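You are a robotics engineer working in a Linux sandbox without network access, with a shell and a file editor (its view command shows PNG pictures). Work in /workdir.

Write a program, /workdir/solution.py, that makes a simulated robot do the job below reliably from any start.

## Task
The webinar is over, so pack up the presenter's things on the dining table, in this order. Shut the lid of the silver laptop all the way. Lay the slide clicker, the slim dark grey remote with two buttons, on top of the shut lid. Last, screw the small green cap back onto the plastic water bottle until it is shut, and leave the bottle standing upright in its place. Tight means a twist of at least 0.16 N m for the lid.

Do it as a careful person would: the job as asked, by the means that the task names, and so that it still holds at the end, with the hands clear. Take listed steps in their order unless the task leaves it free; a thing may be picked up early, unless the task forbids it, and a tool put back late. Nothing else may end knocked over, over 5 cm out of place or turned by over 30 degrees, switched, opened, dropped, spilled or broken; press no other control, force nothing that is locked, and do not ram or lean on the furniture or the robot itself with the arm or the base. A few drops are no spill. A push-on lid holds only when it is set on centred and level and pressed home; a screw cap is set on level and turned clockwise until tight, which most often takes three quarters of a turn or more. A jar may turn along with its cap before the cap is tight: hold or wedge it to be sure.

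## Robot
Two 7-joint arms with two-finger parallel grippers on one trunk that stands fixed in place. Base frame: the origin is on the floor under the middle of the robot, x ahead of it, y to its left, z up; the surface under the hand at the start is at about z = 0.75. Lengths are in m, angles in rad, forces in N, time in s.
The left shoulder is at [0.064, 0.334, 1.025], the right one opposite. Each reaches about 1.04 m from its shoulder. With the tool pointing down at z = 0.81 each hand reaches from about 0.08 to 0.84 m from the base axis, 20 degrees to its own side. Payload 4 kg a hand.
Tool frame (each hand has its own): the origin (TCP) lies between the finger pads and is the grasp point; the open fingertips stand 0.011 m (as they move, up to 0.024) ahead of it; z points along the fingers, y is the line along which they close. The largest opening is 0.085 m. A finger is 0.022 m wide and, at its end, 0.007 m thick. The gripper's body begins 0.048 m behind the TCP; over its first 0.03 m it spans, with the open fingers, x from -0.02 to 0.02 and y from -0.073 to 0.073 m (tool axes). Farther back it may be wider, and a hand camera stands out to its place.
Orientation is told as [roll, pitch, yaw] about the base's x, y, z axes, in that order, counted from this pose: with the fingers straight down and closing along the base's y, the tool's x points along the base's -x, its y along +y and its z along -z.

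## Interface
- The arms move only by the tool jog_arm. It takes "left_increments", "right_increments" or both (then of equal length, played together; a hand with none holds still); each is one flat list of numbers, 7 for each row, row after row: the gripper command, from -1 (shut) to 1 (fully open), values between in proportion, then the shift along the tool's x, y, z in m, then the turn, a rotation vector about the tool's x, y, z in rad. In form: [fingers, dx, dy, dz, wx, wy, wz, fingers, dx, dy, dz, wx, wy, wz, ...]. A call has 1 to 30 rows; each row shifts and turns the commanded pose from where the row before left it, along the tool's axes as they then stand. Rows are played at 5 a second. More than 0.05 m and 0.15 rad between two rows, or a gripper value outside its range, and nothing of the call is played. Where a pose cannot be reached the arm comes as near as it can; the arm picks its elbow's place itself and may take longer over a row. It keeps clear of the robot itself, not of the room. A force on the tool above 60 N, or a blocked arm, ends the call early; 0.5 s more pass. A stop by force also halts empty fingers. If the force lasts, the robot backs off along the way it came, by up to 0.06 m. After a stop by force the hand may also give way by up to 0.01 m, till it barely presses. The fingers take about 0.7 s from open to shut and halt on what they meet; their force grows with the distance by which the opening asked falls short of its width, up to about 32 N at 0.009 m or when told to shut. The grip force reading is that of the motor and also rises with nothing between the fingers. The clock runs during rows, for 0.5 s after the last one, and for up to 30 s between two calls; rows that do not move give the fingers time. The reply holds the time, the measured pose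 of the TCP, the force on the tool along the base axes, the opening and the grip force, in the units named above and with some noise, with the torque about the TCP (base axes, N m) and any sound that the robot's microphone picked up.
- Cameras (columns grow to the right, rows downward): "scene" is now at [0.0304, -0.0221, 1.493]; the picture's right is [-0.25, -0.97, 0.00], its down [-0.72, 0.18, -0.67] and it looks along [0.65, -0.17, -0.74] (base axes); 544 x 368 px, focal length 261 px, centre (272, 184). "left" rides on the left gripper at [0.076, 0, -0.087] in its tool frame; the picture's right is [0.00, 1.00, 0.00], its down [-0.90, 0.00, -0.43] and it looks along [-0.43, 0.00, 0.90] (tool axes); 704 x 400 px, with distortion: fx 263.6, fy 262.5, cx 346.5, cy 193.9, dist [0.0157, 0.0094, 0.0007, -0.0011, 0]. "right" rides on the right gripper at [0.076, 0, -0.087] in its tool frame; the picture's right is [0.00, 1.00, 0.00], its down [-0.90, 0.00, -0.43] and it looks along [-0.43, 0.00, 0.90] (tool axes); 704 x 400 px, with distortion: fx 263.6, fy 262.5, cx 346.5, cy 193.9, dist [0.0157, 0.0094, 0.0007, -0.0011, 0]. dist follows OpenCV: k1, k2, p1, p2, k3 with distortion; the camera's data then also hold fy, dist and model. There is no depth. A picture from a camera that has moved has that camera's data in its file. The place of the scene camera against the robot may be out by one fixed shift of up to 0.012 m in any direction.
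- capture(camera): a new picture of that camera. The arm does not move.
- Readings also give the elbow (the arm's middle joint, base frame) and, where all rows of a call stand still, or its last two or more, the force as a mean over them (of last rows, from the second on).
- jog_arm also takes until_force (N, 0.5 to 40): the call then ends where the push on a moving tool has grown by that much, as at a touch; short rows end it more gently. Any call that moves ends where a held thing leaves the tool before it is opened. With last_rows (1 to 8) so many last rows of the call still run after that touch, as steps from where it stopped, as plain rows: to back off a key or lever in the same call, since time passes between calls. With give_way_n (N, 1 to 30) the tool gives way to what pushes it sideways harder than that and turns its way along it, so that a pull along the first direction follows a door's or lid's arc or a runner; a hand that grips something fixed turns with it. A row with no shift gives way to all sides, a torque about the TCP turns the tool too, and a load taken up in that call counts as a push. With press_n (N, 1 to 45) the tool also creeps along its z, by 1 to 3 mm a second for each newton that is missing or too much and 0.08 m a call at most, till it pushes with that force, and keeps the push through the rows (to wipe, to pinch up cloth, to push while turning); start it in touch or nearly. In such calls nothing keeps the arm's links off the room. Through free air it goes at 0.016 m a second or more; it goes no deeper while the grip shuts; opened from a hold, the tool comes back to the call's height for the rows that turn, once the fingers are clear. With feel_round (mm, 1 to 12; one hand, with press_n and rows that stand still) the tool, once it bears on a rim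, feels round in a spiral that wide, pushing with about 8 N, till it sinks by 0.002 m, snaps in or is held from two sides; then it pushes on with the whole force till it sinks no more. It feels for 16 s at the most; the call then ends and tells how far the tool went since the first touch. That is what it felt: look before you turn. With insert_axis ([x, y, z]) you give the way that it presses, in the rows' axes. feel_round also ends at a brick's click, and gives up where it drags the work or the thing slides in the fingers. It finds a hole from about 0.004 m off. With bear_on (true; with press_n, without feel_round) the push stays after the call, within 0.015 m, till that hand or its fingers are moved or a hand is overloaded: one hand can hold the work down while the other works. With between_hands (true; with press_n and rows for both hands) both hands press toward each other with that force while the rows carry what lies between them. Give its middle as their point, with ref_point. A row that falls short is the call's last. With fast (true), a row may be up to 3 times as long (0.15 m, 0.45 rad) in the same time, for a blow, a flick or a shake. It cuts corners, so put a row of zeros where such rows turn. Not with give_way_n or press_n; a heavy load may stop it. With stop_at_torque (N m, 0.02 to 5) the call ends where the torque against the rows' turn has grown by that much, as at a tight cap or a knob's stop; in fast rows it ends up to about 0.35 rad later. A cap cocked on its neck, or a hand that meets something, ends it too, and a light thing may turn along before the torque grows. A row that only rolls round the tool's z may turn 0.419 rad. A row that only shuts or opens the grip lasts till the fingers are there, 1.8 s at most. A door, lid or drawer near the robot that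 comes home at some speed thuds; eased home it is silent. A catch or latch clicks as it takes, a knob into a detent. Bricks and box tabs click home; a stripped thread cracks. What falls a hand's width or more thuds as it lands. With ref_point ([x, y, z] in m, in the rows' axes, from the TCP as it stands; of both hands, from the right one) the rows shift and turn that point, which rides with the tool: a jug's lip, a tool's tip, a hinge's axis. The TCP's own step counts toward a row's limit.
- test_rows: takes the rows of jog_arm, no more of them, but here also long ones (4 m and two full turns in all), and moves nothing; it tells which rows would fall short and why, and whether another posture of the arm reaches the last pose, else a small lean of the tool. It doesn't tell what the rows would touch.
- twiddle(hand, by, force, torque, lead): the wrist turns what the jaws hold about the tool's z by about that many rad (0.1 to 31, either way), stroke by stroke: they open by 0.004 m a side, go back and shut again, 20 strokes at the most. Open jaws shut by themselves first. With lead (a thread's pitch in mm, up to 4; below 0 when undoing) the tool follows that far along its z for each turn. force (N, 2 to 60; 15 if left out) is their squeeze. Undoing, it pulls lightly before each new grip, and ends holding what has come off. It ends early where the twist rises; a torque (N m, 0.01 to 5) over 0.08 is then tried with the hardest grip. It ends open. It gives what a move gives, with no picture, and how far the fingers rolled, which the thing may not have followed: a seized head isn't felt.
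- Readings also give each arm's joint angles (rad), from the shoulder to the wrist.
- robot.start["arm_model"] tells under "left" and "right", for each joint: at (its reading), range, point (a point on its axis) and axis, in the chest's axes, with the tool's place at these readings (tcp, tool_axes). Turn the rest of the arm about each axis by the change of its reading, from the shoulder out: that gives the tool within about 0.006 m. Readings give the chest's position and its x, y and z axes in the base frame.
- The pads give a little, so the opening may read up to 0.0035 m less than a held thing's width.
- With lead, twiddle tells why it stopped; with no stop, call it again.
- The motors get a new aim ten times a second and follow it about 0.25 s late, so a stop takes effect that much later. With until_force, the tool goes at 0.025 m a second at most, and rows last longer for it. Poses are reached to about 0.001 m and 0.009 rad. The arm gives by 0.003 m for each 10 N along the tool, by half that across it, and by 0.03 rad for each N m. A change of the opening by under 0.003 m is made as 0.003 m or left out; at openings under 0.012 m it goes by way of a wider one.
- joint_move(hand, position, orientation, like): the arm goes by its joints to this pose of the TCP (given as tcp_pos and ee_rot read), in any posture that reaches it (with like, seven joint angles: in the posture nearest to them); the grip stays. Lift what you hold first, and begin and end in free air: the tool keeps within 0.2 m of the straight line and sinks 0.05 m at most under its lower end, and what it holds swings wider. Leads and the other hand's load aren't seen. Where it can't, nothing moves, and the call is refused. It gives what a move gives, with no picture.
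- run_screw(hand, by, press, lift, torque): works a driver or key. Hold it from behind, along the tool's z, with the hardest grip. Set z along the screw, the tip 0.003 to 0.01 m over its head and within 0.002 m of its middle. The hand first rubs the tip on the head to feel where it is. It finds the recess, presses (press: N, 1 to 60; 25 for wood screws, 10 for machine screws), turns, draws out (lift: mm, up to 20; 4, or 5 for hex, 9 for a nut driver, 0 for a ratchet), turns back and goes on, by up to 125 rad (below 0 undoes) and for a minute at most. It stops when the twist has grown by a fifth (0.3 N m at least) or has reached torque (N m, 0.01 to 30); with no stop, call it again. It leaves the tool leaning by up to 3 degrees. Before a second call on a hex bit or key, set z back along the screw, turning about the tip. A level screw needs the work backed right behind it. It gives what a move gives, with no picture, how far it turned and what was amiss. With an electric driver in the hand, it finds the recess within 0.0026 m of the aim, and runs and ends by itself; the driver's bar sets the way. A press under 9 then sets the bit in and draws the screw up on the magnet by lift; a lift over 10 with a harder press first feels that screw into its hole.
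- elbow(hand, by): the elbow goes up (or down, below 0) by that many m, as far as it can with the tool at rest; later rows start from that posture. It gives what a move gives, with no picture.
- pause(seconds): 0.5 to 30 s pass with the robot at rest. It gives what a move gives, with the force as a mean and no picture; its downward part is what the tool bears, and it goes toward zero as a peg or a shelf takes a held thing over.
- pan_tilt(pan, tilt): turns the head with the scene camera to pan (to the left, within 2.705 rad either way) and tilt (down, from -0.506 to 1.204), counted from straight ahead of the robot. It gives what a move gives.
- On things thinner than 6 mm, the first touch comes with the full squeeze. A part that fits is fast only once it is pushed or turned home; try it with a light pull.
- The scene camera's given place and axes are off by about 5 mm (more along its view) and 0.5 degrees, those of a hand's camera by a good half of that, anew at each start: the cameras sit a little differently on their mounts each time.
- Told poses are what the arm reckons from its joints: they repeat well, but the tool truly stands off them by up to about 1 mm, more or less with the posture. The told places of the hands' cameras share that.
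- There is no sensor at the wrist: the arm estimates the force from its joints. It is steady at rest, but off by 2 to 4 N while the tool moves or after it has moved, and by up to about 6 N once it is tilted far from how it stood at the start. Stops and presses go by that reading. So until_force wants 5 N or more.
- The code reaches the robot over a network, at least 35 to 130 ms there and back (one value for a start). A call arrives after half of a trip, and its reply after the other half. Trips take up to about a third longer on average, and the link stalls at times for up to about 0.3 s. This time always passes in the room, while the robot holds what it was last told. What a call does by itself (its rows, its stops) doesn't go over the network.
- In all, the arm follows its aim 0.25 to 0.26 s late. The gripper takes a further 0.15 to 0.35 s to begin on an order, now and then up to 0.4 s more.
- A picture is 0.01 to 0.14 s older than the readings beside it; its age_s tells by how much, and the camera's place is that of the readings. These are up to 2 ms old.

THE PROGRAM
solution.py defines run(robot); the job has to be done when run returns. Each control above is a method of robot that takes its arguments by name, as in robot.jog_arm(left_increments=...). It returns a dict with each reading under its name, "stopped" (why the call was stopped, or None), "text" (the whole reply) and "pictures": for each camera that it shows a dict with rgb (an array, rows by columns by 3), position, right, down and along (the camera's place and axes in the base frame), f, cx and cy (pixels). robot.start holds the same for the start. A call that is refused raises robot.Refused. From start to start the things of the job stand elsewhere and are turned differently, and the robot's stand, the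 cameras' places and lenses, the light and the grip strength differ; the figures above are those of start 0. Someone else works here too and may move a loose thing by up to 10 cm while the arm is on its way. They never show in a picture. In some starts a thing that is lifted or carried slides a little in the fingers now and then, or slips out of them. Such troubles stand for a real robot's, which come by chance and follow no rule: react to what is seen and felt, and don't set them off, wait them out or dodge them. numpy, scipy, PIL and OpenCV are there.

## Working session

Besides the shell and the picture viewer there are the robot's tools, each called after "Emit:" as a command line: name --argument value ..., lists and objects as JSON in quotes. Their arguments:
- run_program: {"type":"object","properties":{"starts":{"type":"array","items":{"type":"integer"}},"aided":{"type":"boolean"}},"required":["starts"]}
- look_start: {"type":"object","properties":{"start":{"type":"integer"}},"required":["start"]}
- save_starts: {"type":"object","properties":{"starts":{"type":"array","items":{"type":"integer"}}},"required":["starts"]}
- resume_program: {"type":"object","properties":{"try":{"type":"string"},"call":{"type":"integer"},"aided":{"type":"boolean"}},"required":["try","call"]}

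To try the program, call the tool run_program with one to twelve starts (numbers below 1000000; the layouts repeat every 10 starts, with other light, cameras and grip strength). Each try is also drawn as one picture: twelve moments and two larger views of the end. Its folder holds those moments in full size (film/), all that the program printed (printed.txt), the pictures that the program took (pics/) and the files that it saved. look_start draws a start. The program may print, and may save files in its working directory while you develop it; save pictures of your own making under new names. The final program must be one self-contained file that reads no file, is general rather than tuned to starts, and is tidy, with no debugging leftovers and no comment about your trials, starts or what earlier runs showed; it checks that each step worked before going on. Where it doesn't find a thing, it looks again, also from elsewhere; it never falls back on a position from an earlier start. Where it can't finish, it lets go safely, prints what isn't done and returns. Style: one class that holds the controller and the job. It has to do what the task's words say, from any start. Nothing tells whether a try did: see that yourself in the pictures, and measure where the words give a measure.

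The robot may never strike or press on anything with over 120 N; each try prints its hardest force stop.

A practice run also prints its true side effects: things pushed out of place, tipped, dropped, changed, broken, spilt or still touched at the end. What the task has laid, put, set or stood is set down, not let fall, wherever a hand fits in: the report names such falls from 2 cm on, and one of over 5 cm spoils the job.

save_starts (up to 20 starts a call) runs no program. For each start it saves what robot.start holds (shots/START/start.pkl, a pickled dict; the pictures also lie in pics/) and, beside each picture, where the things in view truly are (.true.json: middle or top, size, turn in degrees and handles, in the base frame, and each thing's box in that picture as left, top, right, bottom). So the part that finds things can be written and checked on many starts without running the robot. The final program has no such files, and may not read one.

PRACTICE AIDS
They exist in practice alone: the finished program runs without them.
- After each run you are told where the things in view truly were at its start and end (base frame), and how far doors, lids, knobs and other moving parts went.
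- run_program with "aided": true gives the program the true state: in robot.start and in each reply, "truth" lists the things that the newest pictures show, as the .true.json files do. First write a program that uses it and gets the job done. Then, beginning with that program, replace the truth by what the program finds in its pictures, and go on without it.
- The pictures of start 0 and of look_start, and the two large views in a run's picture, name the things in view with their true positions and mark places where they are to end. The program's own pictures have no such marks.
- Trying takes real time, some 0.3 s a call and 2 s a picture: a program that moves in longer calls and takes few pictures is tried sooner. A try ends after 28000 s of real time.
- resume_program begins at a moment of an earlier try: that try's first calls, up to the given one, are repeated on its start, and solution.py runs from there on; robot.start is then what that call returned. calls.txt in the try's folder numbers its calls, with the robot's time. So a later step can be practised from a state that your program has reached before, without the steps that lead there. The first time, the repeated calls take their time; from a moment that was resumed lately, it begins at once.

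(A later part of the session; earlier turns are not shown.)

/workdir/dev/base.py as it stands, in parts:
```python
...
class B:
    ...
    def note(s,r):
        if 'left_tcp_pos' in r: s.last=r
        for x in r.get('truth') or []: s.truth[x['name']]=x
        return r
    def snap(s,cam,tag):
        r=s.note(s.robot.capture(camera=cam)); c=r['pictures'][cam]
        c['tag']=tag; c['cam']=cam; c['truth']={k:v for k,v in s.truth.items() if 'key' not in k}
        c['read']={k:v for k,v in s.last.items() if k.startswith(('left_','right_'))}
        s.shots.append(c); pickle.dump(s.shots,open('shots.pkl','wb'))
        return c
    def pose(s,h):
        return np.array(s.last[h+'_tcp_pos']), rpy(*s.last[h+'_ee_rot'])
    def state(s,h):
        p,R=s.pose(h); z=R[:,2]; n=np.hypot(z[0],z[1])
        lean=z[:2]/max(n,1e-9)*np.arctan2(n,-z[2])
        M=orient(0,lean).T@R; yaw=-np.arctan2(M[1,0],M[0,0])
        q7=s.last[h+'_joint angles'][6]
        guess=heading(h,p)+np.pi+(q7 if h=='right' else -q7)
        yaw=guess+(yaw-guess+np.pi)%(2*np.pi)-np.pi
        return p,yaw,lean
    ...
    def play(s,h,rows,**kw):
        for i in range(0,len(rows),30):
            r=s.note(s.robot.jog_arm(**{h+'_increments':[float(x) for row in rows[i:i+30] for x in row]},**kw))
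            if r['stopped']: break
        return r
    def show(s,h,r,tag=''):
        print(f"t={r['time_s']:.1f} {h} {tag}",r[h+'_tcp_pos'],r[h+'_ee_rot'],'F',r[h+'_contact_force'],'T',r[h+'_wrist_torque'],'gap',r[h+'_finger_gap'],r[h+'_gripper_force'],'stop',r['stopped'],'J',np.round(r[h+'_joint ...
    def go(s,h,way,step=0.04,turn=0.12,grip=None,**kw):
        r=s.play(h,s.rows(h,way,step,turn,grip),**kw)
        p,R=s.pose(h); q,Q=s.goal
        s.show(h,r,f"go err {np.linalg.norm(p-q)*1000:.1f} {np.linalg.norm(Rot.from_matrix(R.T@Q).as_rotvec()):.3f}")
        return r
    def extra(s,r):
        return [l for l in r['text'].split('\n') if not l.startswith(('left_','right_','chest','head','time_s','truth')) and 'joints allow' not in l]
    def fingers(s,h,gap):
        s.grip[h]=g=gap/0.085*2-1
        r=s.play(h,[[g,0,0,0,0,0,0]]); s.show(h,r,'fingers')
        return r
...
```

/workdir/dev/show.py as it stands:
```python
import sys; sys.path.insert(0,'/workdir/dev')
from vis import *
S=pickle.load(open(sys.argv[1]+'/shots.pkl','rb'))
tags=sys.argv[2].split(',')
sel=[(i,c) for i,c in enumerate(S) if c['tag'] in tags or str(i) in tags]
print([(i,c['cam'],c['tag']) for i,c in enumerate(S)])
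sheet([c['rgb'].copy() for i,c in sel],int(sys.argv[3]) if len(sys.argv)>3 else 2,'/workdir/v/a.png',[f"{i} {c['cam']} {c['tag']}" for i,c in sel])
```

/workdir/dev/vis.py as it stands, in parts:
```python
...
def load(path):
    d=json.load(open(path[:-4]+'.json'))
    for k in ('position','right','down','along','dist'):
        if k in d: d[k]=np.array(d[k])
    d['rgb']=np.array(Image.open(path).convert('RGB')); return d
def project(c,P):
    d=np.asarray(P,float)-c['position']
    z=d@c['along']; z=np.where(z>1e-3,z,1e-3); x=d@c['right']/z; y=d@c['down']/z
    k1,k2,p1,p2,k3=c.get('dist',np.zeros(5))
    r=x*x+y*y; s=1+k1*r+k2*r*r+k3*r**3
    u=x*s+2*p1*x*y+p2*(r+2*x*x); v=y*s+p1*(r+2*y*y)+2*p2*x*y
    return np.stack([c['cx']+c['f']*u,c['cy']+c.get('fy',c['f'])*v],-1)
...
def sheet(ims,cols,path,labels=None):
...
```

View /workdir/v/a.png

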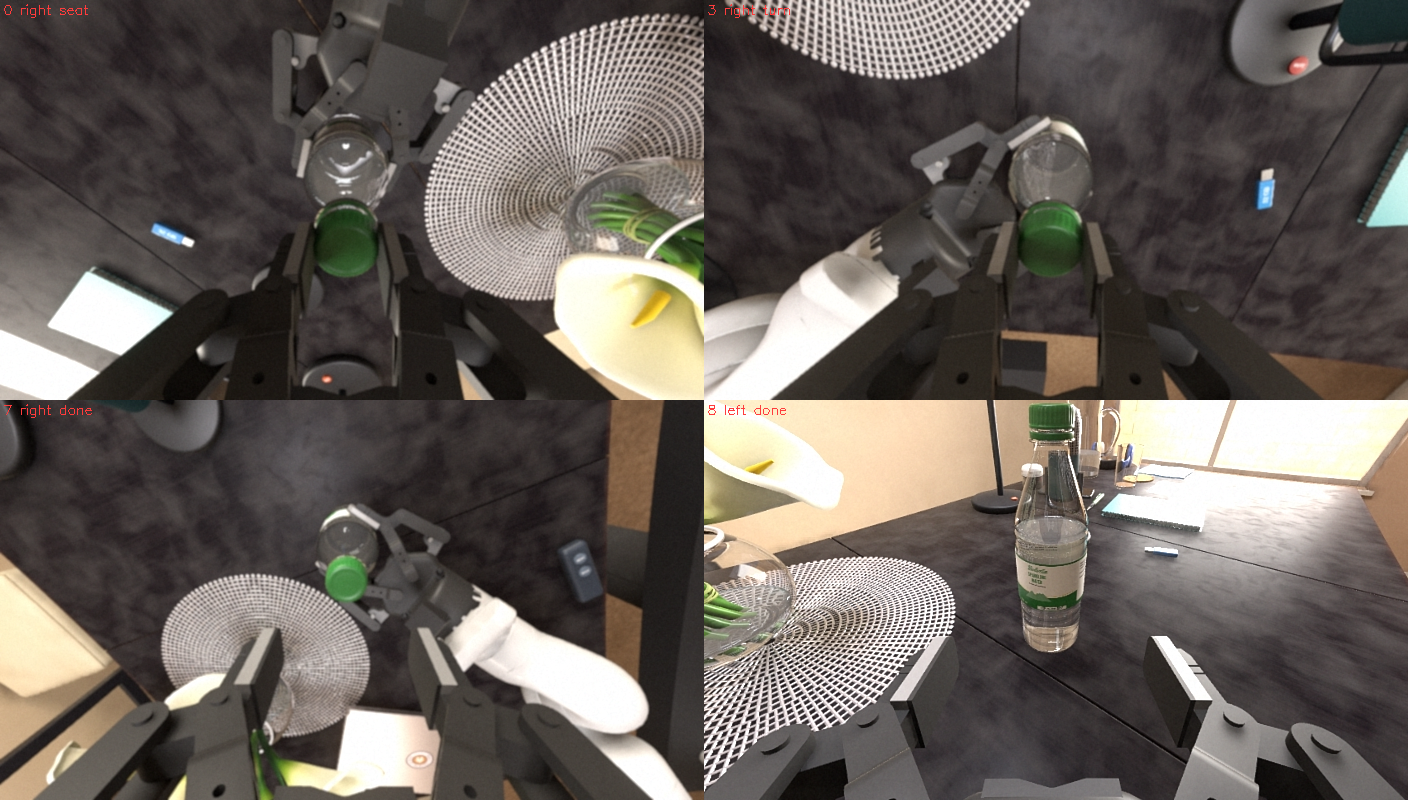

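```bash
cd /workdir; cat > dev/e3.py <<'EOF'
def run(robot):
    b=B(robot); b.grip={'left':0.060/0.085*2-1,'right':-1}
    b.note(robot.pause(seconds=0.5)); h='right'
    p,yaw,_=b.state(h)
    b.go(h,[((p[0],p[1],0.990),)],step=0.01)
    b.go(h,[((p[0],p[1],0.965),)],step=0.001,until_force=6)
    def log(r):
        print(f"yaw {b.state(h)[1]-yaw:.3f} z {r['right_tcp_pos'][2]} Fz {r['right_contact_force'][2]} Tz {r['right_wrist_torque'][2]} leftT {r['left_wrist_torque']} leftrot {r['left_ee_rot']} gap {r['right_finger_gap']}",b.truth['lid']['yaw'],b.truth['lid']['centre'][2],b.truth['water bottle']['yaw'],b.extra(r))
    r=b.play(h,[[-1,0,0,0,0,0,0.2]]*19,press_n=6); log(r)
    for k in range(28):
        r=b.play(h,[[-1,0,0,0,0,0,0.05]]); log(r)
    b.snap('right','turn'); log(r)
    b.fingers(h,0.06); p,_=b.pose(h)
    b.go(h,[(p+0.08*UP,)])
    b.fingers('left',0.085); p,R=b.pose('left'); b.go('left',[(p-0.15*R[:,2],)],step=0.02); b.snap('left','done'); print(b.truth['lid'],b.truth['water bottle'])
EOF
cat dev/base.py dev/e3.py > solution.py
```

```text
(no output)
```

Emit:
resume_program --try "runs/003_start0" --call 75 --aided true

```text
start 0: the program ran to its end; ended at 172 s after 38 calls; force stops 0; side effects: none; picture: runs/005_start0/film.png
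truly, at the start (base frame, m): laptop lid middle [0.595, -0.029, 0.872], turned to 101.5 degrees (shut 0.0, open 105.0); slide clicker middle [0.333, -0.296, 0.759], turned -71.0 degrees; laptop middle [0.667, 0.099, 0.759], turned 151.0 degrees; water bottle middle [0.626, -0.427, 0.856], turned -165.0 degrees; left mouse button middle [0.345, 0.109, 0.771], slid to -0.0 (shut 0.0, open 0.001); clicker back button middle [0.335, -0.302, 0.768], slid to -0.0 (shut 0.0, open 0.002); right mouse button middle [0.319, 0.126, 0.771], slid to -0.0 (shut 0.0, open 0.001); lid middle [0.4, -0.2, 0.756], turned 0.0 degrees; clicker next button middle [0.343, -0.324, 0.768], slid to -0.0 (shut 0.0, open 0.002); computer mouse middle [0.346, 0.139, 0.768], turned 146.0 degrees
truly, at the end (base frame, m): laptop lid middle [0.665, 0.093, 0.77], turned to -0.0 degrees (shut 0.0, open 105.0); slide clicker middle [0.323, -0.23, 0.759], turned -76.0 degrees; laptop middle [0.668, 0.099, 0.758], turned 151.0 degrees; water bottle middle [0.626, -0.427, 0.856], turned -166.0 degrees; lid middle [0.626, -0.427, 0.96], turned 77.0 degrees; microphone head middle [0.76, -0.64, 0.892], turned to 0.0 degrees (shut 0.0, open 60.0); round placemat middle [0.866, -0.234, 0.751], turned 0.0 degrees; calla lily bunch middle [0.885, -0.211, 0.911], turned 0.0 degrees; glass vase middle [0.897, -0.21, 0.806], turned 0.0 degrees; microphone mute button middle [0.726, -0.66, 0.767], slid to -0.0 (shut 0.0, open 0.002); desk microphone middle [0.76, -0.64, 0.813], turned 0.0 degrees; USB stick middle [0.59, -0.7, 0.754], turned 20.0 degrees
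truly, parts that move: laptop lid turns from 0 (shut) to 105 (open) degrees: 101.5 at the start, -0 to 101.5 on the way, -0 at the end; left mouse button slides from 0 (shut) to 1 (open) mm: -0 at the start, -0 to -0 on the way, -0 at the end; clicker back button slides from 0 (shut) to 2 (open) mm: -0 at the start, -0 to -0 on the way, -0 at the end; right mouse button slides from 0 (shut) to 1 (open) mm: -0 at the start, -0 to -0 on the way, -0 at the end; clicker next button slides from 0 (shut) to 2 (open) mm: -0 at the start, -0 to -0 on the way, -0 at the end; microphone head turns from 0 (shut) to 60 (open) degrees: 0 at the start, 0 to 0 on the way, 0 at the end; microphone mute button slides from 0 (shut) to 2 (open) mm: -0 at the start, -0 to -0 on the way, -0 at the end; ring light button slides from 0 (shut) to 2 (open) mm: -0 at the start, -0 to -0 on the way, -0 at the end
 0.9792 Fz 4.0 Tz 0.41 leftT [-0.43, -0.14, -0.9] leftrot [0.012, 1.372, 2.218] gap 0.0313 80.0 0.96 -166.0 []
yaw -4.738 z 0.9791 Fz 3.7 Tz 0.41 leftT [-0.32, -0.08, -0.86] leftrot [0.01, 1.372, 2.215] gap 0.0313 77.0 0.96 -166.0 []
yaw -4.775 z 0.9791 Fz 4.1 Tz 0.85 leftT [-0.53, -0.31, -1.31] leftrot [0.014, 1.372, 2.206] gap 0.0313 75.0 0.96 -167.0 []
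yaw -4.819 z 0.979 Fz 3.5 Tz 1.02 leftT [-0.49, -0.27, -1.54] leftrot [0.012, 1.372, 2.199] gap 0.0313 75.0 0.96 -167.0 []
yaw -4.863 z 0.979 Fz 3.3 Tz 1.13 leftT [-0.55, -0.3, -1.67] leftrot [0.012, 1.372, 2.197] gap 0.0313 74.0 0.96 -167.0 []
yaw -4.918 z 0.9789 Fz 4.6 Tz 1.01 leftT [-0.51, -0.35, -1.61] leftrot [0.01, 1.37, 2.195] gap 0.0315 74.0 0.96 -167.0 []
yaw -4.974 z 0.9787 Fz 4.6 Tz 0.98 leftT [-0.49, -0.27, -1.49] leftrot [0.009, 1.372, 2.198] gap 0.0315 75.0 0.96 -167.0 []
yaw -5.018 z 0.9787 Fz 3.9 Tz 0.98 leftT [-0.49, -0.27, -1.44] leftrot [0.006, 1.372, 2.195] gap 0.0315 75.0 0.96 -167.0 []
yaw -5.075 z 0.9786 Fz 5.5 Tz 0.84 leftT [-0.51, -0.35, -1.32] leftrot [0.004, 1.372, 2.195] gap 0.0315 75.0 0.96 -167.0 []
yaw -5.126 z 0.9786 Fz 5.0 Tz 0.83 leftT [-0.46, -0.45, -1.23] leftrot [0.0, 1.372, 2.192] gap 0.0313 75.0 0.96 -167.0 []
yaw -5.171 z 0.9785 Fz 4.9 Tz 0.87 leftT [-0.43, -0.39, -1.22] leftrot [0.005, 1.372, 2.197] gap 0.0313 75.0 0.96 -167.0 []
yaw -5.171 z 0.9785 Fz 4.9 Tz 0.87 leftT [-0.43, -0.39, -1.22] leftrot [0.005, 1.372, 2.197] gap 0.0313 75.0 0.96 -167.0 []
t=167.5 right fingers [0.6273, -0.4265, 0.9784] [0.0, -0.007, 0.459] F [-0.9, 0.6, 2.1] T [-0.21, -0.19, 0.13] gap 0.0605 0.0 stop None J [0.32, 0.9, 1.22, 1.12, -0.83, 1.6, -2.0] []
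t=168.6 right go err 2.3 0.028 [0.626, -0.4271, 1.0566] [0.0, -0.005, 0.431] F [-1.3, 0.7, -1.8] T [0.09, 0.0, 0.01] gap 0.0605 0.0 stop None J [0.26, 0.83, 1.22, 0.91, -0.79, 1.78, -2.11] []
t=169.8 left fingers [0.626, -0.4266, 0.8502] [0.008, 1.37, 2.222] F [0.7, 5.3, -2.0] T [-0.37, -0.36, -0.47] gap 0.0851 0.1 stop None J [0.62, 1.5, -0.88, 0.96, -0.02, -0.55, 0.92] []
t=172.0 left go err 0.4 0.002 [0.5377, -0.3093, 0.8803] [0.009, 1.372, 2.224] F [0.3, 3.2, -1.5] T [-0.2, -0.28, -0.4] gap 0.0851 0.2 stop None J [0.42, 1.32, -0.9, 1.64, -0.02, -0.97, 0.89] []
{'name': 'lid', 'centre': [0.626, -0.427, 0.96], 'size': [0.032, 0.032, 0.013], 'yaw': 77.0, 'tilt': 0, 'foot_top_z': [0.953, 0.966]} {'name': 'water bottle', 'centre': [0.626, -0.427, 0.856], 'size': [0.064, 0.064, 0.213], 'yaw': -166.0, 'tilt': 0, 'foot_top_z': [0.75, 0.963]}
```

```bash
cd /workdir; cut -c1-200 runs/005_start0/printed.txt
```

```text
t=134.0 right go err 1.1 0.002 [0.6258, -0.427, 0.9889] [0.005, 0.0, -0.651] F [-0.7, -0.5, -1.1] T [0.01, 0.05, 0.13] gap 0.0313 31.6 stop None J [-0.07, 0.68, 0.22, 1.08, -0.15, 1.4, 2.76] []
t=137.1 right go err 17.0 0.002 [0.6257, -0.4273, 0.982] [0.007, 0.0, -0.651] F [-1.4, -0.2, 0.2] T [-0.04, -0.02, 0.1] gap 0.0313 31.7 stop stopped in row 13 (right hand): the force on the tool chang
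yaw -3.799 z 0.9798 Fz 5.3 Tz 0.0 leftT [-0.34, -0.11, -0.49] leftrot [0.011, 1.372, 2.223] gap 0.0313 129.0 0.961 -166.0 []
yaw -3.845 z 0.9797 Fz 5.6 Tz -0.01 leftT [-0.29, -0.08, -0.51] leftrot [0.009, 1.37, 2.22] gap 0.0313 127.0 0.961 -166.0 []
yaw -3.900 z 0.9796 Fz 5.8 Tz 0.1 leftT [-0.27, -0.12, -0.47] leftrot [0.011, 1.372, 2.224] gap 0.0313 124.0 0.961 -166.0 []
yaw -3.948 z 0.9797 Fz 4.5 Tz 0.07 leftT [-0.23, -0.21, -0.59] leftrot [-0.001, 1.372, 2.211] gap 0.0313 121.0 0.961 -166.0 []
yaw -4.000 z 0.9796 Fz 3.8 Tz 0.02 leftT [-0.26, -0.22, -0.57] leftrot [0.0, 1.374, 2.215] gap 0.0313 118.0 0.961 -166.0 []
yaw -4.045 z 0.9796 Fz 5.0 Tz -0.04 leftT [-0.25, -0.3, -0.57] leftrot [-0.011, 1.374, 2.204] gap 0.0313 116.0 0.961 -166.0 []
yaw -4.101 z 0.9795 Fz 5.2 Tz -0.07 leftT [-0.37, -0.14, -0.39] leftrot [0.0, 1.373, 2.213] gap 0.0313 113.0 0.96 -166.0 []
yaw -4.145 z 0.9795 Fz 5.4 Tz 0.0 leftT [-0.42, -0.19, -0.4] leftrot [0.0, 1.373, 2.213] gap 0.0313 111.0 0.96 -166.0 []
yaw -4.203 z 0.9795 Fz 4.7 Tz 0.01 leftT [-0.33, -0.17, -0.42] leftrot [0.002, 1.374, 2.215] gap 0.0313 108.0 0.96 -166.0 []
yaw -4.244 z 0.9795 Fz 4.0 Tz 0.01 leftT [-0.41, -0.2, -0.41] leftrot [0.0, 1.373, 2.213] gap 0.0313 105.0 0.96 -166.0 []
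yaw -4.297 z 0.9794 Fz 3.3 Tz 0.02 leftT [-0.4, -0.41, -0.49] leftrot [0.009, 1.372, 2.222] gap 0.0313 102.0 0.96 -166.0 []
yaw -4.344 z 0.9794 Fz 4.6 Tz 0.06 leftT [-0.44, -0.4, -0.47] leftrot [0.002, 1.372, 2.213] gap 0.0313 100.0 0.96 -166.0 []
yaw -4.398 z 0.9793 Fz 4.9 Tz 0.16 leftT [-0.48, -0.29, -0.52] leftrot [0.01, 1.372, 2.22] gap 0.0313 96.0 0.96 -166.0 []
yaw -4.447 z 0.9794 Fz 4.4 Tz 0.17 leftT [-0.53, -0.31, -0.57] leftrot [0.009, 1.374, 2.218] gap 0.0313 94.0 0.96 -166.0 []
yaw -4.494 z 0.9793 Fz 4.5 Tz 0.29 leftT [-0.45, -0.22, -0.76] leftrot [0.007, 1.374, 2.217] gap 0.0313 91.0 0.96 -166.0 []
yaw -4.543 z 0.9793 Fz 4.4 Tz 0.42 leftT [-0.42, -0.19, -0.77] leftrot [0.009, 1.374, 2.217] gap 0.0313 88.0 0.96 -166.0 []
yaw -4.588 z 0.9792 Fz 4.4 Tz 0.47 leftT [-0.43, -0.14, -0.78] leftrot [0.01, 1.372, 2.216] gap 0.0313 86.0 0.96 -166.0 []
yaw -4.639 z 0.9792 Fz 4.9 Tz 0.48 leftT [-0.44, -0.14, -0.83] leftrot [0.012, 1.372, 2.218] gap 0.0313 83.0 0.96 -166.0 []
yaw -4.688 z 0.9792 Fz 4.0 Tz 0.41 leftT [-0.43, -0.14, -0.9] leftrot [0.012, 1.372, 2.218] gap 0.0313 80.0 0.96 -166.0 []
yaw -4.738 z 0.9791 Fz 3.7 Tz 0.41 leftT [-0.32, -0.08, -0.86] leftrot [0.01, 1.372, 2.215] gap 0.0313 77.0 0.96 -166.0 []
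yaw -4.775 z 0.9791 Fz 4.1 Tz 0.85 leftT [-0.53, -0.31, -1.31] leftrot [0.014, 1.372, 2.206] gap 0.0313 75.0 0.96 -167.0 []
yaw -4.819 z 0.979 Fz 3.5 Tz 1.02 leftT [-0.49, -0.27, -1.54] leftrot [0.012, 1.372, 2.199] gap 0.0313 75.0 0.96 -167.0 []
yaw -4.863 z 0.979 Fz 3.3 Tz 1.13 leftT [-0.55, -0.3, -1.67] leftrot [0.012, 1.372, 2.197] gap 0.0313 74.0 0.96 -167.0 []
yaw -4.918 z 0.9789 Fz 4.6 Tz 1.01 leftT [-0.51, -0.35, -1.61] leftrot [0.01, 1.37, 2.195] gap 0.0315 74.0 0.96 -167.0 []
yaw -4.974 z 0.9787 Fz 4.6 Tz 0.98 leftT [-0.49, -0.27, -1.49] leftrot [0.009, 1.372, 2.198] gap 0.0315 75.0 0.96 -167.0 []
yaw -5.018 z 0.9787 Fz 3.9 Tz 0.98 leftT [-0.49, -0.27, -1.44] leftrot [0.006, 1.372, 2.195] gap 0.0315 75.0 0.96 -167.0 []
yaw -5.075 z 0.9786 Fz 5.5 Tz 0.84 leftT [-0.51, -0.35, -1.32] leftrot [0.004, 1.372, 2.195] gap 0.0315 75.0 0.96 -167.0 []
yaw -5.126 z 0.9786 Fz 5.0 Tz 0.83 leftT [-0.46, -0.45, -1.23] leftrot [0.0, 1.372, 2.192] gap 0.0313 75.0 0.96 -167.0 []
yaw -5.171 z 0.9785 Fz 4.9 Tz 0.87 leftT [-0.43, -0.39, -1.22] leftrot [0.005, 1.372, 2.197] gap 0.0313 75.0 0.96 -167.0 []
yaw -5.171 z 0.9785 Fz 4.9 Tz 0.87 leftT [-0.43, -0.39, -1.22] leftrot [0.005, 1.372, 2.197] gap 0.0313 75.0 0.96 -167.0 []
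t=167.5 right fingers [0.6273, -0.4265, 0.9784] [0.0, -0.007, 0.459] F [-0.9, 0.6, 2.1] T [-0.21, -0.19, 0.13] gap 0.0605 0.0 stop None J [0.32, 0.9, 1.22, 1.12, -0.83, 1.6, -2.0] []
t=168.6 right go err 2.3 0.028 [0.626, -0.4271, 1.0566] [0.0, -0.005, 0.431] F [-1.3, 0.7, -1.8] T [0.09, 0.0, 0.01] gap 0.0605 0.0 stop None J [0.26, 0.83, 1.22, 0.91, -0.79, 1.78, -2.11] []
t=169.8 left fingers [0.626, -0.4266, 0.8502] [0.008, 1.37, 2.222] F [0.7, 5.3, -2.0] T [-0.37, -0.36, -0.47] gap 0.0851 0.1 stop None J [0.62, 1.5, -0.88, 0.96, -0.02, -0.55, 0.92] []
t=172.0 left go err 0.4 0.002 [0.5377, -0.3093, 0.8803] [0.009, 1.372, 2.224] F [0.3, 3.2, -1.5] T [-0.2, -0.28, -0.4] gap 0.0851 0.2 stop None J [0.42, 1.32, -0.9, 1.64, -0.02, -0.97, 0.89] []
{'name': 'lid', 'centre': [0.626, -0.427, 0.96], 'size': [0.032, 0.032, 0.013], 'yaw': 77.0, 'tilt': 0, 'foot_top_z': [0.953, 0.966]} {'name': 'water bottle', 'centre': [0.626, -0.427, 0.856], 'size':
```

```bash
cd /workdir; cat > dev/e3.py <<'EOF'
def run(robot):
    b=B(robot); b.grip={'left':0.060/0.085*2-1,'right':-1}
    b.note(robot.pause(seconds=0.5)); h='right'
    p,yaw,_=b.state(h); _,R=b.pose(h)
    b.show=lambda *a:None
    for ox,oy in ((0,5),(0,3.5),(3.5,0),(0,2.5),(-2.5,0),(0,-1.5),(1.5,0)):
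        q=p+R[:,0]*ox/1000+R[:,1]*oy/1000
        b.go(h,[((q[0],q[1],0.993),)],step=0.01)
        r=b.go(h,[((q[0],q[1],0.972),)],step=0.0015,until_force=6)
        print((ox,oy),'z',r['right_tcp_pos'][2],'lat',(R.T@(np.array(r['right_tcp_pos'])-p))[:2]*1000,'F',r['right_contact_force'],b.truth['lid']['centre'],b.truth['lid']['tilt'],b.truth['water bottle']['centre'],b.truth['water bottle']['tilt'],b.extra(r))
        r=b.play(h,[[-1,0,0,0,0,0,0]]*3,press_n=8)
        print('   press z',r['right_tcp_pos'][2],'lat',(R.T@(np.array(r['right_tcp_pos'])-p))[:2]*1000,'F',r['right_contact_force'],b.truth['lid']['centre'],b.truth['lid']['tilt'],b.extra(r))
        r=b.go(h,[((q[0],q[1],0.995),)],step=0.005,until_force=8)
        print('   up z',r['right_tcp_pos'][2],'gap',r['right_finger_gap'],b.truth['lid']['centre'],b.truth['lid']['tilt'],b.extra(r))
EOF
cat dev/base.py dev/e3.py > solution.py
```

```text
(no output)
```

Emit:
resume_program --try "runs/003_start0" --call 75 --aided true

```text
start 0: the program ran to its end; ended at 170 s after 29 calls; force stops 0; side effects: water bottle is still touched; water bottle/cap is still touched; picture: runs/006_start0/film.png
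truly, at the start (base frame, m): laptop lid middle [0.595, -0.029, 0.872], turned to 101.5 degrees (shut 0.0, open 105.0); slide clicker middle [0.333, -0.296, 0.759], turned -71.0 degrees; laptop middle [0.667, 0.099, 0.759], turned 151.0 degrees; water bottle middle [0.626, -0.427, 0.856], turned -165.0 degrees; left mouse button middle [0.345, 0.109, 0.771], slid to -0.0 (shut 0.0, open 0.001); clicker back button middle [0.335, -0.302, 0.768], slid to -0.0 (shut 0.0, open 0.002); right mouse button middle [0.319, 0.126, 0.771], slid to -0.0 (shut 0.0, open 0.001); lid middle [0.4, -0.2, 0.756], turned 0.0 degrees; clicker next button middle [0.343, -0.324, 0.768], slid to -0.0 (shut 0.0, open 0.002); computer mouse middle [0.346, 0.139, 0.768], turned 146.0 degrees
truly, at the end (base frame, m): laptop lid middle [0.665, 0.093, 0.77], turned to -0.0 degrees (shut 0.0, open 105.0); slide clicker middle [0.323, -0.23, 0.759], turned -76.0 degrees; laptop middle [0.668, 0.099, 0.758], turned 151.0 degrees; water bottle middle [0.626, -0.427, 0.856], turned -166.0 degrees; lid middle [0.624, -0.425, 0.971], turned -13.0 degrees; microphone head middle [0.76, -0.64, 0.892], turned to 0.0 degrees (shut 0.0, open 60.0); desk microphone middle [0.76, -0.64, 0.813], turned 0.0 degrees; microphone mute button middle [0.726, -0.66, 0.767], slid to -0.0 (shut 0.0, open 0.002); USB stick middle [0.59, -0.7, 0.754], turned 20.0 degrees; round placemat middle [0.866, -0.234, 0.751], turned 0.0 degrees; glass vase middle [0.897, -0.21, 0.806], turned 0.0 degrees; calla lily bunch middle [0.885, -0.211, 0.911], turned 0.0 degrees; ring light button middle [0.955, -0.72, 0.772], slid to -0.0 (shut 0.0, open 0.002)
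truly, parts that move: laptop lid turns from 0 (shut) to 105 (open) degrees: 101.5 at the start, -0 to 101.5 on the way, -0 at the end; left mouse button slides from 0 (shut) to 1 (open) mm: -0 at the start, -0 to -0 on the way, -0 at the end; clicker back button slides from 0 (shut) to 2 (open) mm: -0 at the start, -0 to -0 on the way, -0 at the end; right mouse button slides from 0 (shut) to 1 (open) mm: -0 at the start, -0 to -0 on the way, -0 at the end; clicker next button slides from 0 (shut) to 2 (open) mm: -0 at the start, -0 to -0 on the way, -0 at the end; microphone head turns from 0 (shut) to 60 (open) degrees: 0 at the start, 0 to 0 on the way, 0 at the end; microphone mute button slides from 0 (shut) to 2 (open) mm: -0 at the start, -0 to -0 on the way, -0 at the end; ring light button slides from 0 (shut) to 2 (open) mm: -0 at the start, -0 to -0 on the way, -0 at the end
, 0.97] 0 []
(0, 3.5) z 0.9884 lat [-0.1328  3.3935] F [-1.2, 2.3, 0.1] [0.628, -0.424, 0.97] 0 [0.626, -0.427, 0.857] 0 ["stopped in row 8 (right hand): the force on the tool changed by as much as was asked; the commanded pose now lies on the row's line, as far along as the tool got"]
   press z 0.9883 lat [-0.1518  3.533 ] F [-2.4, 2.5, 8.0] [0.628, -0.424, 0.969] 0 []
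   up z 0.9894 gap 0.0313 [0.628, -0.424, 0.97] 0 []
(3.5, 0) z 0.9884 lat [3.2423 0.0682] F [-2.6, 0.9, -0.3] [0.624, -0.424, 0.97] 0 [0.626, -0.427, 0.857] 0 ["stopped in row 7 (right hand): the force on the tool changed by as much as was asked; the commanded pose now lies on the row's line, as far along as the tool got"]
   press z 0.9882 lat [3.2423 0.0668] F [-3.8, 0.6, 7.6] [0.624, -0.424, 0.969] 1 []
   up z 0.9891 gap 0.0313 [0.623, -0.424, 0.97] 0 []
(0, 2.5) z 0.9885 lat [0.6778 2.1481] F [-3.0, -0.4, -0.2] [0.627, -0.424, 0.969] 0 [0.626, -0.427, 0.856] 0 ["stopped in row 7 (right hand): the force on the tool changed by as much as was asked; the commanded pose now lies on the row's line, as far along as the tool got"]
   press z 0.9884 lat [0.5187 2.2686] F [-3.9, -0.2, 7.5] [0.627, -0.424, 0.969] 0 []
   up z 0.9884 gap 0.0313 [0.627, -0.425, 0.97] 0 []
(-2.5, 0) z 0.9885 lat [-3.0189 -0.0642] F [-3.5, -0.1, -0.1] [0.628, -0.428, 0.97] 0 [0.626, -0.427, 0.856] 0 ["stopped in row 7 (right hand): the force on the tool changed by as much as was asked; the commanded pose now lies on the row's line, as far along as the tool got"]
   press z 0.9884 lat [-3.0984 -0.0043] F [-4.8, 0.1, 7.5] [0.629, -0.428, 0.969] 0 []
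   up z 0.9884 gap 0.0313 [0.627, -0.428, 0.97] 0 []
(0, -1.5) z 0.9818 lat [-0.4431 -0.6904] F [-0.7, 1.4, -0.7] [0.626, -0.427, 0.963] 0 [0.626, -0.427, 0.857] 0 ["stopped in row 13 (right hand): the force on the tool changed by as much as was asked; the commanded pose now lies on the row's line, as far along as the tool got"]
   press z 0.9818 lat [-0.4242 -0.8305] F [-1.5, 2.3, 8.9] [0.626, -0.427, 0.963] 0 []
   up z 0.9889 gap 0.0313 [0.624, -0.428, 0.97] 1 []
(1.5, 0) z 0.9886 lat [ 1.2197 -0.2752] F [-0.2, 0.7, 1.2] [0.625, -0.426, 0.97] 1 [0.626, -0.427, 0.857] 0 ["stopped in row 7 (right hand): the force on the tool changed by as much as was asked; the commanded pose now lies on the row's line, as far along as the tool got"]
   press z 0.9883 lat [0.803  0.1658] F [-1.5, 1.0, 7.7] [0.626, -0.426, 0.969] 1 []
   up z 0.9901 gap 0.0313 [0.624, -0.425, 0.971] 1 []
```

```bash
cd /workdir; cut -c1-200 runs/006_start0/printed.txt
```

```text
(0, 5) z 0.9885 lat [-0.864   4.5797] F [-1.3, 0.7, 0.8] [0.63, -0.423, 0.97] 0 [0.626, -0.427, 0.857] 0 ["stopped in row 7 (right hand): the force on the tool changed by as much as was asked; the com
   press z 0.9884 lat [-0.8829  4.7191] F [-2.2, 1.0, 7.0] [0.63, -0.423, 0.969] 0 []
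   up z 0.9895 gap 0.0313 [0.628, -0.422, 0.97] 0 []
(0, 3.5) z 0.9884 lat [-0.1328  3.3935] F [-1.2, 2.3, 0.1] [0.628, -0.424, 0.97] 0 [0.626, -0.427, 0.857] 0 ["stopped in row 8 (right hand): the force on the tool changed by as much as was asked; the 
   press z 0.9883 lat [-0.1518  3.533 ] F [-2.4, 2.5, 8.0] [0.628, -0.424, 0.969] 0 []
   up z 0.9894 gap 0.0313 [0.628, -0.424, 0.97] 0 []
(3.5, 0) z 0.9884 lat [3.2423 0.0682] F [-2.6, 0.9, -0.3] [0.624, -0.424, 0.97] 0 [0.626, -0.427, 0.857] 0 ["stopped in row 7 (right hand): the force on the tool changed by as much as was asked; the c
   press z 0.9882 lat [3.2423 0.0668] F [-3.8, 0.6, 7.6] [0.624, -0.424, 0.969] 1 []
   up z 0.9891 gap 0.0313 [0.623, -0.424, 0.97] 0 []
(0, 2.5) z 0.9885 lat [0.6778 2.1481] F [-3.0, -0.4, -0.2] [0.627, -0.424, 0.969] 0 [0.626, -0.427, 0.856] 0 ["stopped in row 7 (right hand): the force on the tool changed by as much as was asked; the
   press z 0.9884 lat [0.5187 2.2686] F [-3.9, -0.2, 7.5] [0.627, -0.424, 0.969] 0 []
   up z 0.9884 gap 0.0313 [0.627, -0.425, 0.97] 0 []
(-2.5, 0) z 0.9885 lat [-3.0189 -0.0642] F [-3.5, -0.1, -0.1] [0.628, -0.428, 0.97] 0 [0.626, -0.427, 0.856] 0 ["stopped in row 7 (right hand): the force on the tool changed by as much as was asked; t
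   press z 0.9884 lat [-3.0984 -0.0043] F [-4.8, 0.1, 7.5] [0.629, -0.428, 0.969] 0 []
   up z 0.9884 gap 0.0313 [0.627, -0.428, 0.97] 0 []
(0, -1.5) z 0.9818 lat [-0.4431 -0.6904] F [-0.7, 1.4, -0.7] [0.626, -0.427, 0.963] 0 [0.626, -0.427, 0.857] 0 ["stopped in row 13 (right hand): the force on the tool changed by as much as was asked; 
   press z 0.9818 lat [-0.4242 -0.8305] F [-1.5, 2.3, 8.9] [0.626, -0.427, 0.963] 0 []
   up z 0.9889 gap 0.0313 [0.624, -0.428, 0.97] 1 []
(1.5, 0) z 0.9886 lat [ 1.2197 -0.2752] F [-0.2, 0.7, 1.2] [0.625, -0.426, 0.97] 1 [0.626, -0.427, 0.857] 0 ["stopped in row 7 (right hand): the force on the tool changed by as much as was asked; the 
   press z 0.9883 lat [0.803  0.1658] F [-1.5, 1.0, 7.7] [0.626, -0.426, 0.969] 1 []
   up z 0.9901 gap 0.0313 [0.624, -0.425, 0.971] 1 []
```

```bash
cd /workdir; cat > dev/e3.py <<'EOF'
def run(robot):
    b=B(robot); b.grip={'left':0.060/0.085*2-1,'right':-1}
    b.note(robot.pause(seconds=0.5)); h='right'
    p,yaw,_=b.state(h); _,R=b.pose(h)
    b.show=lambda *a:None
    for ox,oy in ((2,0),(0,2.5),(-2.5,-2.5)):
        q=p+R[:,0]*ox/1000+R[:,1]*oy/1000
        b.go(h,[((q[0],q[1],0.993),)],step=0.01)
        r=b.go(h,[((q[0],q[1],0.972),)],step=0.0015,until_force=6)
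        print((ox,oy),r['time_s'],'z',r['right_tcp_pos'][2],'lat',(R.T@(np.array(r['right_tcp_pos'])-p))[:2]*1000,'F',r['right_contact_force'],b.truth['lid']['centre'],b.truth['lid']['tilt'],b.truth['water bottle']['centre'],b.truth['water bottle']['tilt'])
        r=b.play(h,[[-1,0,0,0,0,0,0]]*3,press_n=8,feel_round=5)
        print('   feel',r['time_s'],r['right_tcp_pos'][2],'lat',(R.T@(np.array(r['right_tcp_pos'])-p))[:2]*1000,'F',r['right_contact_force'],b.truth['lid']['centre'],b.truth['lid']['tilt'],b.truth['water bottle']['centre'],b.truth['water bottle']['tilt'],b.extra(r))
        q,_=b.pose(h)
        r=b.go(h,[((q[0],q[1],0.995),)],step=0.005)
        print('   up z',r['right_tcp_pos'],'gap',r['right_finger_gap'],b.truth['lid']['centre'],b.truth['lid']['tilt'],b.extra(r))
EOF
cat dev/base.py dev/e3.py > solution.py
```

```text
(no output)
```

Emit:
resume_program --try "runs/003_start0" --call 75 --aided true

```text
start 0: the program ran to its end; ended at 177 s after 13 calls; force stops 0; side effects: water bottle is still touched; water bottle/cap is still touched; picture: runs/007_start0/film.png
truly, at the start (base frame, m): laptop lid middle [0.595, -0.029, 0.872], turned to 101.5 degrees (shut 0.0, open 105.0); slide clicker middle [0.333, -0.296, 0.759], turned -71.0 degrees; laptop middle [0.667, 0.099, 0.759], turned 151.0 degrees; water bottle middle [0.626, -0.427, 0.856], turned -165.0 degrees; left mouse button middle [0.345, 0.109, 0.771], slid to -0.0 (shut 0.0, open 0.001); clicker back button middle [0.335, -0.302, 0.768], slid to -0.0 (shut 0.0, open 0.002); right mouse button middle [0.319, 0.126, 0.771], slid to -0.0 (shut 0.0, open 0.001); lid middle [0.4, -0.2, 0.756], turned 0.0 degrees; clicker next button middle [0.343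, -0.324, 0.768], slid to -0.0 (shut 0.0, open 0.002); computer mouse middle [0.346, 0.139, 0.768], turned 146.0 degrees
truly, at the end (base frame, m): laptop lid middle [0.665, 0.093, 0.77], turned to -0.0 degrees (shut 0.0, open 105.0); slide clicker middle [0.323, -0.23, 0.759], turned -76.0 degrees; laptop middle [0.668, 0.099, 0.758], turned 151.0 degrees; water bottle middle [0.625, -0.428, 0.857], turned -164.0 degrees; lid middle [0.625, -0.426, 0.976], turned -13.0 degrees; microphone head middle [0.76, -0.64, 0.892], turned to 0.0 degrees (shut 0.0, open 60.0); desk microphone middle [0.76, -0.64, 0.813], turned 0.0 degrees; microphone mute button middle [0.726, -0.66, 0.767], slid to -0.0 (shut 0.0, open 0.002); USB stick middle [0.59, -0.7, 0.754], turned 20.0 degrees; round placemat middle [0.866, -0.234, 0.751], turned 0.0 degrees; glass vase middle [0.897, -0.21, 0.806], turned 0.0 degrees; calla lily bunch middle [0.885, -0.211, 0.911], turned 0.0 degrees; ring light button middle [0.955, -0.72, 0.772], slid to -0.0 (shut 0.0, open 0.002)
truly, parts that move: laptop lid turns from 0 (shut) to 105 (open) degrees: 101.5 at the start, -0 to 101.5 on the way, -0 at the end; left mouse button slides from 0 (shut) to 1 (open) mm: -0 at the start, -0 to -0 on the way, -0 at the end; clicker back button slides from 0 (shut) to 2 (open) mm: -0 at the start, -0 to -0 on the way, -0 at the end; right mouse button slides from 0 (shut) to 1 (open) mm: -0 at the start, -0 to -0 on the way, -0 at the end; clicker next button slides from 0 (shut) to 2 (open) mm: -0 at the start, -0 to -0 on the way, -0 at the end; microphone head turns from 0 (shut) to 60 (open) degrees: 0 at the start, 0 to 0 on the way, 0 at the end; microphone mute button slides from 0 (shut) to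 2 (open) mm: -0 at the start, -0 to -0 on the way, -0 at the end; ring light button slides from 0 (shut) to 2 (open) mm: -0 at the start, -0 to -0 on the way, -0 at the end
(2, 0) 135.6 z 0.9885 lat [ 2.4583 -0.4652] F [-1.5, 0.2, 0.5] [0.624, -0.425, 0.97] 0 [0.626, -0.427, 0.857] 0
   feel 144.9 0.9821 lat [ 1.0343 -3.6994] F [-2.0, 0.9, -0.4] [0.623, -0.428, 0.963] 0 [0.624, -0.428, 0.857] 0 ['the right tool went since the first touch: [-0.0009, -0.0032, -0.0063]', 'stopped in row 3 (right hand): it sank and bears again, or is held from two sides; the commanded pose is now the measured one']
   up z [0.623, -0.4286, 0.9951] gap 0.0313 [0.623, -0.428, 0.976] 1 []
(0, 2.5) 149.1 z 0.9886 lat [-0.0456  1.6943] F [-0.8, -0.3, 0.0] [0.627, -0.425, 0.97] 0 [0.624, -0.428, 0.856] 0
   feel 158.8 0.9823 lat [ 1.8675 -1.9442] F [-1.3, 1.3, -0.2] [0.623, -0.426, 0.963] 1 [0.624, -0.427, 0.857] 1 ['the right tool went since the first touch: [-0.0038, -0.0015, -0.0063]', 'stopped in row 3 (right hand): it sank and bears again, or is held from two sides; the commanded pose is now the measured one']
   up z [0.6231, -0.4267, 0.9948] gap 0.0313 [0.624, -0.426, 0.976] 1 []
(-2.5, -2.5) 162.9 z 0.9886 lat [-3.0414 -3.0633] F [0.9, 0.1, 0.2] [0.627, -0.43, 0.97] 1 [0.624, -0.428, 0.857] 0
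   feel 175.2 0.9823 lat [ 1.2803 -0.2398] F [-4.4, 1.5, -0.5] [0.625, -0.426, 0.963] 1 [0.625, -0.427, 0.857] 1 ['the right tool went since the first touch: [-0.0018, 0.005, -0.0065]', 'stopped in row 3 (right hand): it sank and bears again, or is held from two sides; the commanded pose is now the measured one']
   up z [0.6252, -0.426, 0.9949] gap 0.0313 [0.625, -0.426, 0.976] 1 []
```

```bash
cd /workdir; cut -c1-420 runs/007_start0/printed.txt | head -4
```

```text
(2, 0) 135.6 z 0.9885 lat [ 2.4583 -0.4652] F [-1.5, 0.2, 0.5] [0.624, -0.425, 0.97] 0 [0.626, -0.427, 0.857] 0
   feel 144.9 0.9821 lat [ 1.0343 -3.6994] F [-2.0, 0.9, -0.4] [0.623, -0.428, 0.963] 0 [0.624, -0.428, 0.857] 0 ['the right tool went since the first touch: [-0.0009, -0.0032, -0.0063]', 'stopped in row 3 (right hand): it sank and bears again, or is held from two sides; the commanded pose is now the measured one']
   up z [0.623, -0.4286, 0.9951] gap 0.0313 [0.623, -0.428, 0.976] 1 []
(0, 2.5) 149.1 z 0.9886 lat [-0.0456  1.6943] F [-0.8, -0.3, 0.0] [0.627, -0.425, 0.97] 0 [0.624, -0.428, 0.856] 0
```

```bash
cd /workdir
python3 - <<'EOF'
import sys; sys.path.insert(0,'dev')
from vis import *
S=pickle.load(open('runs/003_start0/shots.pkl','rb'))
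def local(c,cen,yaw,z,hx,hy,res):
    a=np.array([np.cos(yaw),np.sin(yaw),0]); n=np.array([-a[1],a[0],0])
    U,V=np.meshgrid(np.arange(-hx,hx,res),np.arange(hy,-hy,-res))
    P=np.array([cen[0],cen[1],z])+U[...,None]*a+V[...,None]*n
    uv=project(c,P).astype(np.float32)-0.5
    return cv2.remap(c['rgb'],uv[...,0],uv[...,1],cv2.INTER_CUBIC)
def grid(im,step):
    im=im.copy(); h,w=im.shape[:2]
    for k in range(-20,21):
        x=w//2+k*step; y=h//2+k*step
        cv2.line(im,(x,0),(x,8 if k else 20),(255,255,0),1); cv2.line(im,(0,y),(8 if k else 20,y),(255,255,0),1)
    return im
acc=[]
for i in (0,3,5,6,7,14,16,17):
    c=load(f'shots/{i}/pics/000_left.png'); T={t['name']:t for cam in ('left','scene','right') for t in json.load(open(f'shots/{i}/pics/000_{cam}.true.json'))['things']}
    acc.append(local(c,T['laptop']['centre'],np.radians(150.7),0.765,0.22,0.17,0.001))
ims=[grid(np.median(acc,0).astype(np.uint8),20), grid(local(S[1],(0.667,0.099),np.radians(150.7),0.765,0.22,0.17,0.001),20), grid(local(S[9],(0.668,0.099),np.radians(150.7),0.773,0.22,0.17,0.001),20),
 grid(local(S[11],(0.333,-0.296),np.radians(-71),0.768,0.0733,0.0567,0.001/3),30)]
c=S[21]; d=np.array([0.626,-0.427,0])-c['position']; d[2]=0; d/=np.linalg.norm(d); side=np.array([d[1],-d[0],0])
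for c,rr in ((S[21],0.032),(S[21],0.015)):
    U,V=np.meshgrid(np.arange(-0.11,0.11,0.0005*1.0),np.arange(0.98,0.74,-0.24/340))
    P=np.array([0.626,-0.427,0])-d*np.sqrt(np.clip(rr**2-U**2,0,1))[...,None]+U[...,None]*side+V[...,None]*np.array([0,0,1])
    uv=project(c,P).astype(np.float32)-0.5; im=cv2.remap(c['rgb'],uv[...,0],uv[...,1],cv2.INTER_CUBIC)
    for z in np.arange(0.75,0.98,0.01):
        y=int((0.98-z)/(0.24/340)); cv2.line(im,(120,y),(140,y),(255,255,0),1); cv2.putText(im,f'{z:.2f}',(85,y+4),0,0.35,(255,255,0))
    ims.append(im)
sheet(ims,3,'v/a.png')
sheet([S[i]['rgb'].copy() for i in (0,1)],2,'v/b.png')
EOF
```

```text
(no output)
```

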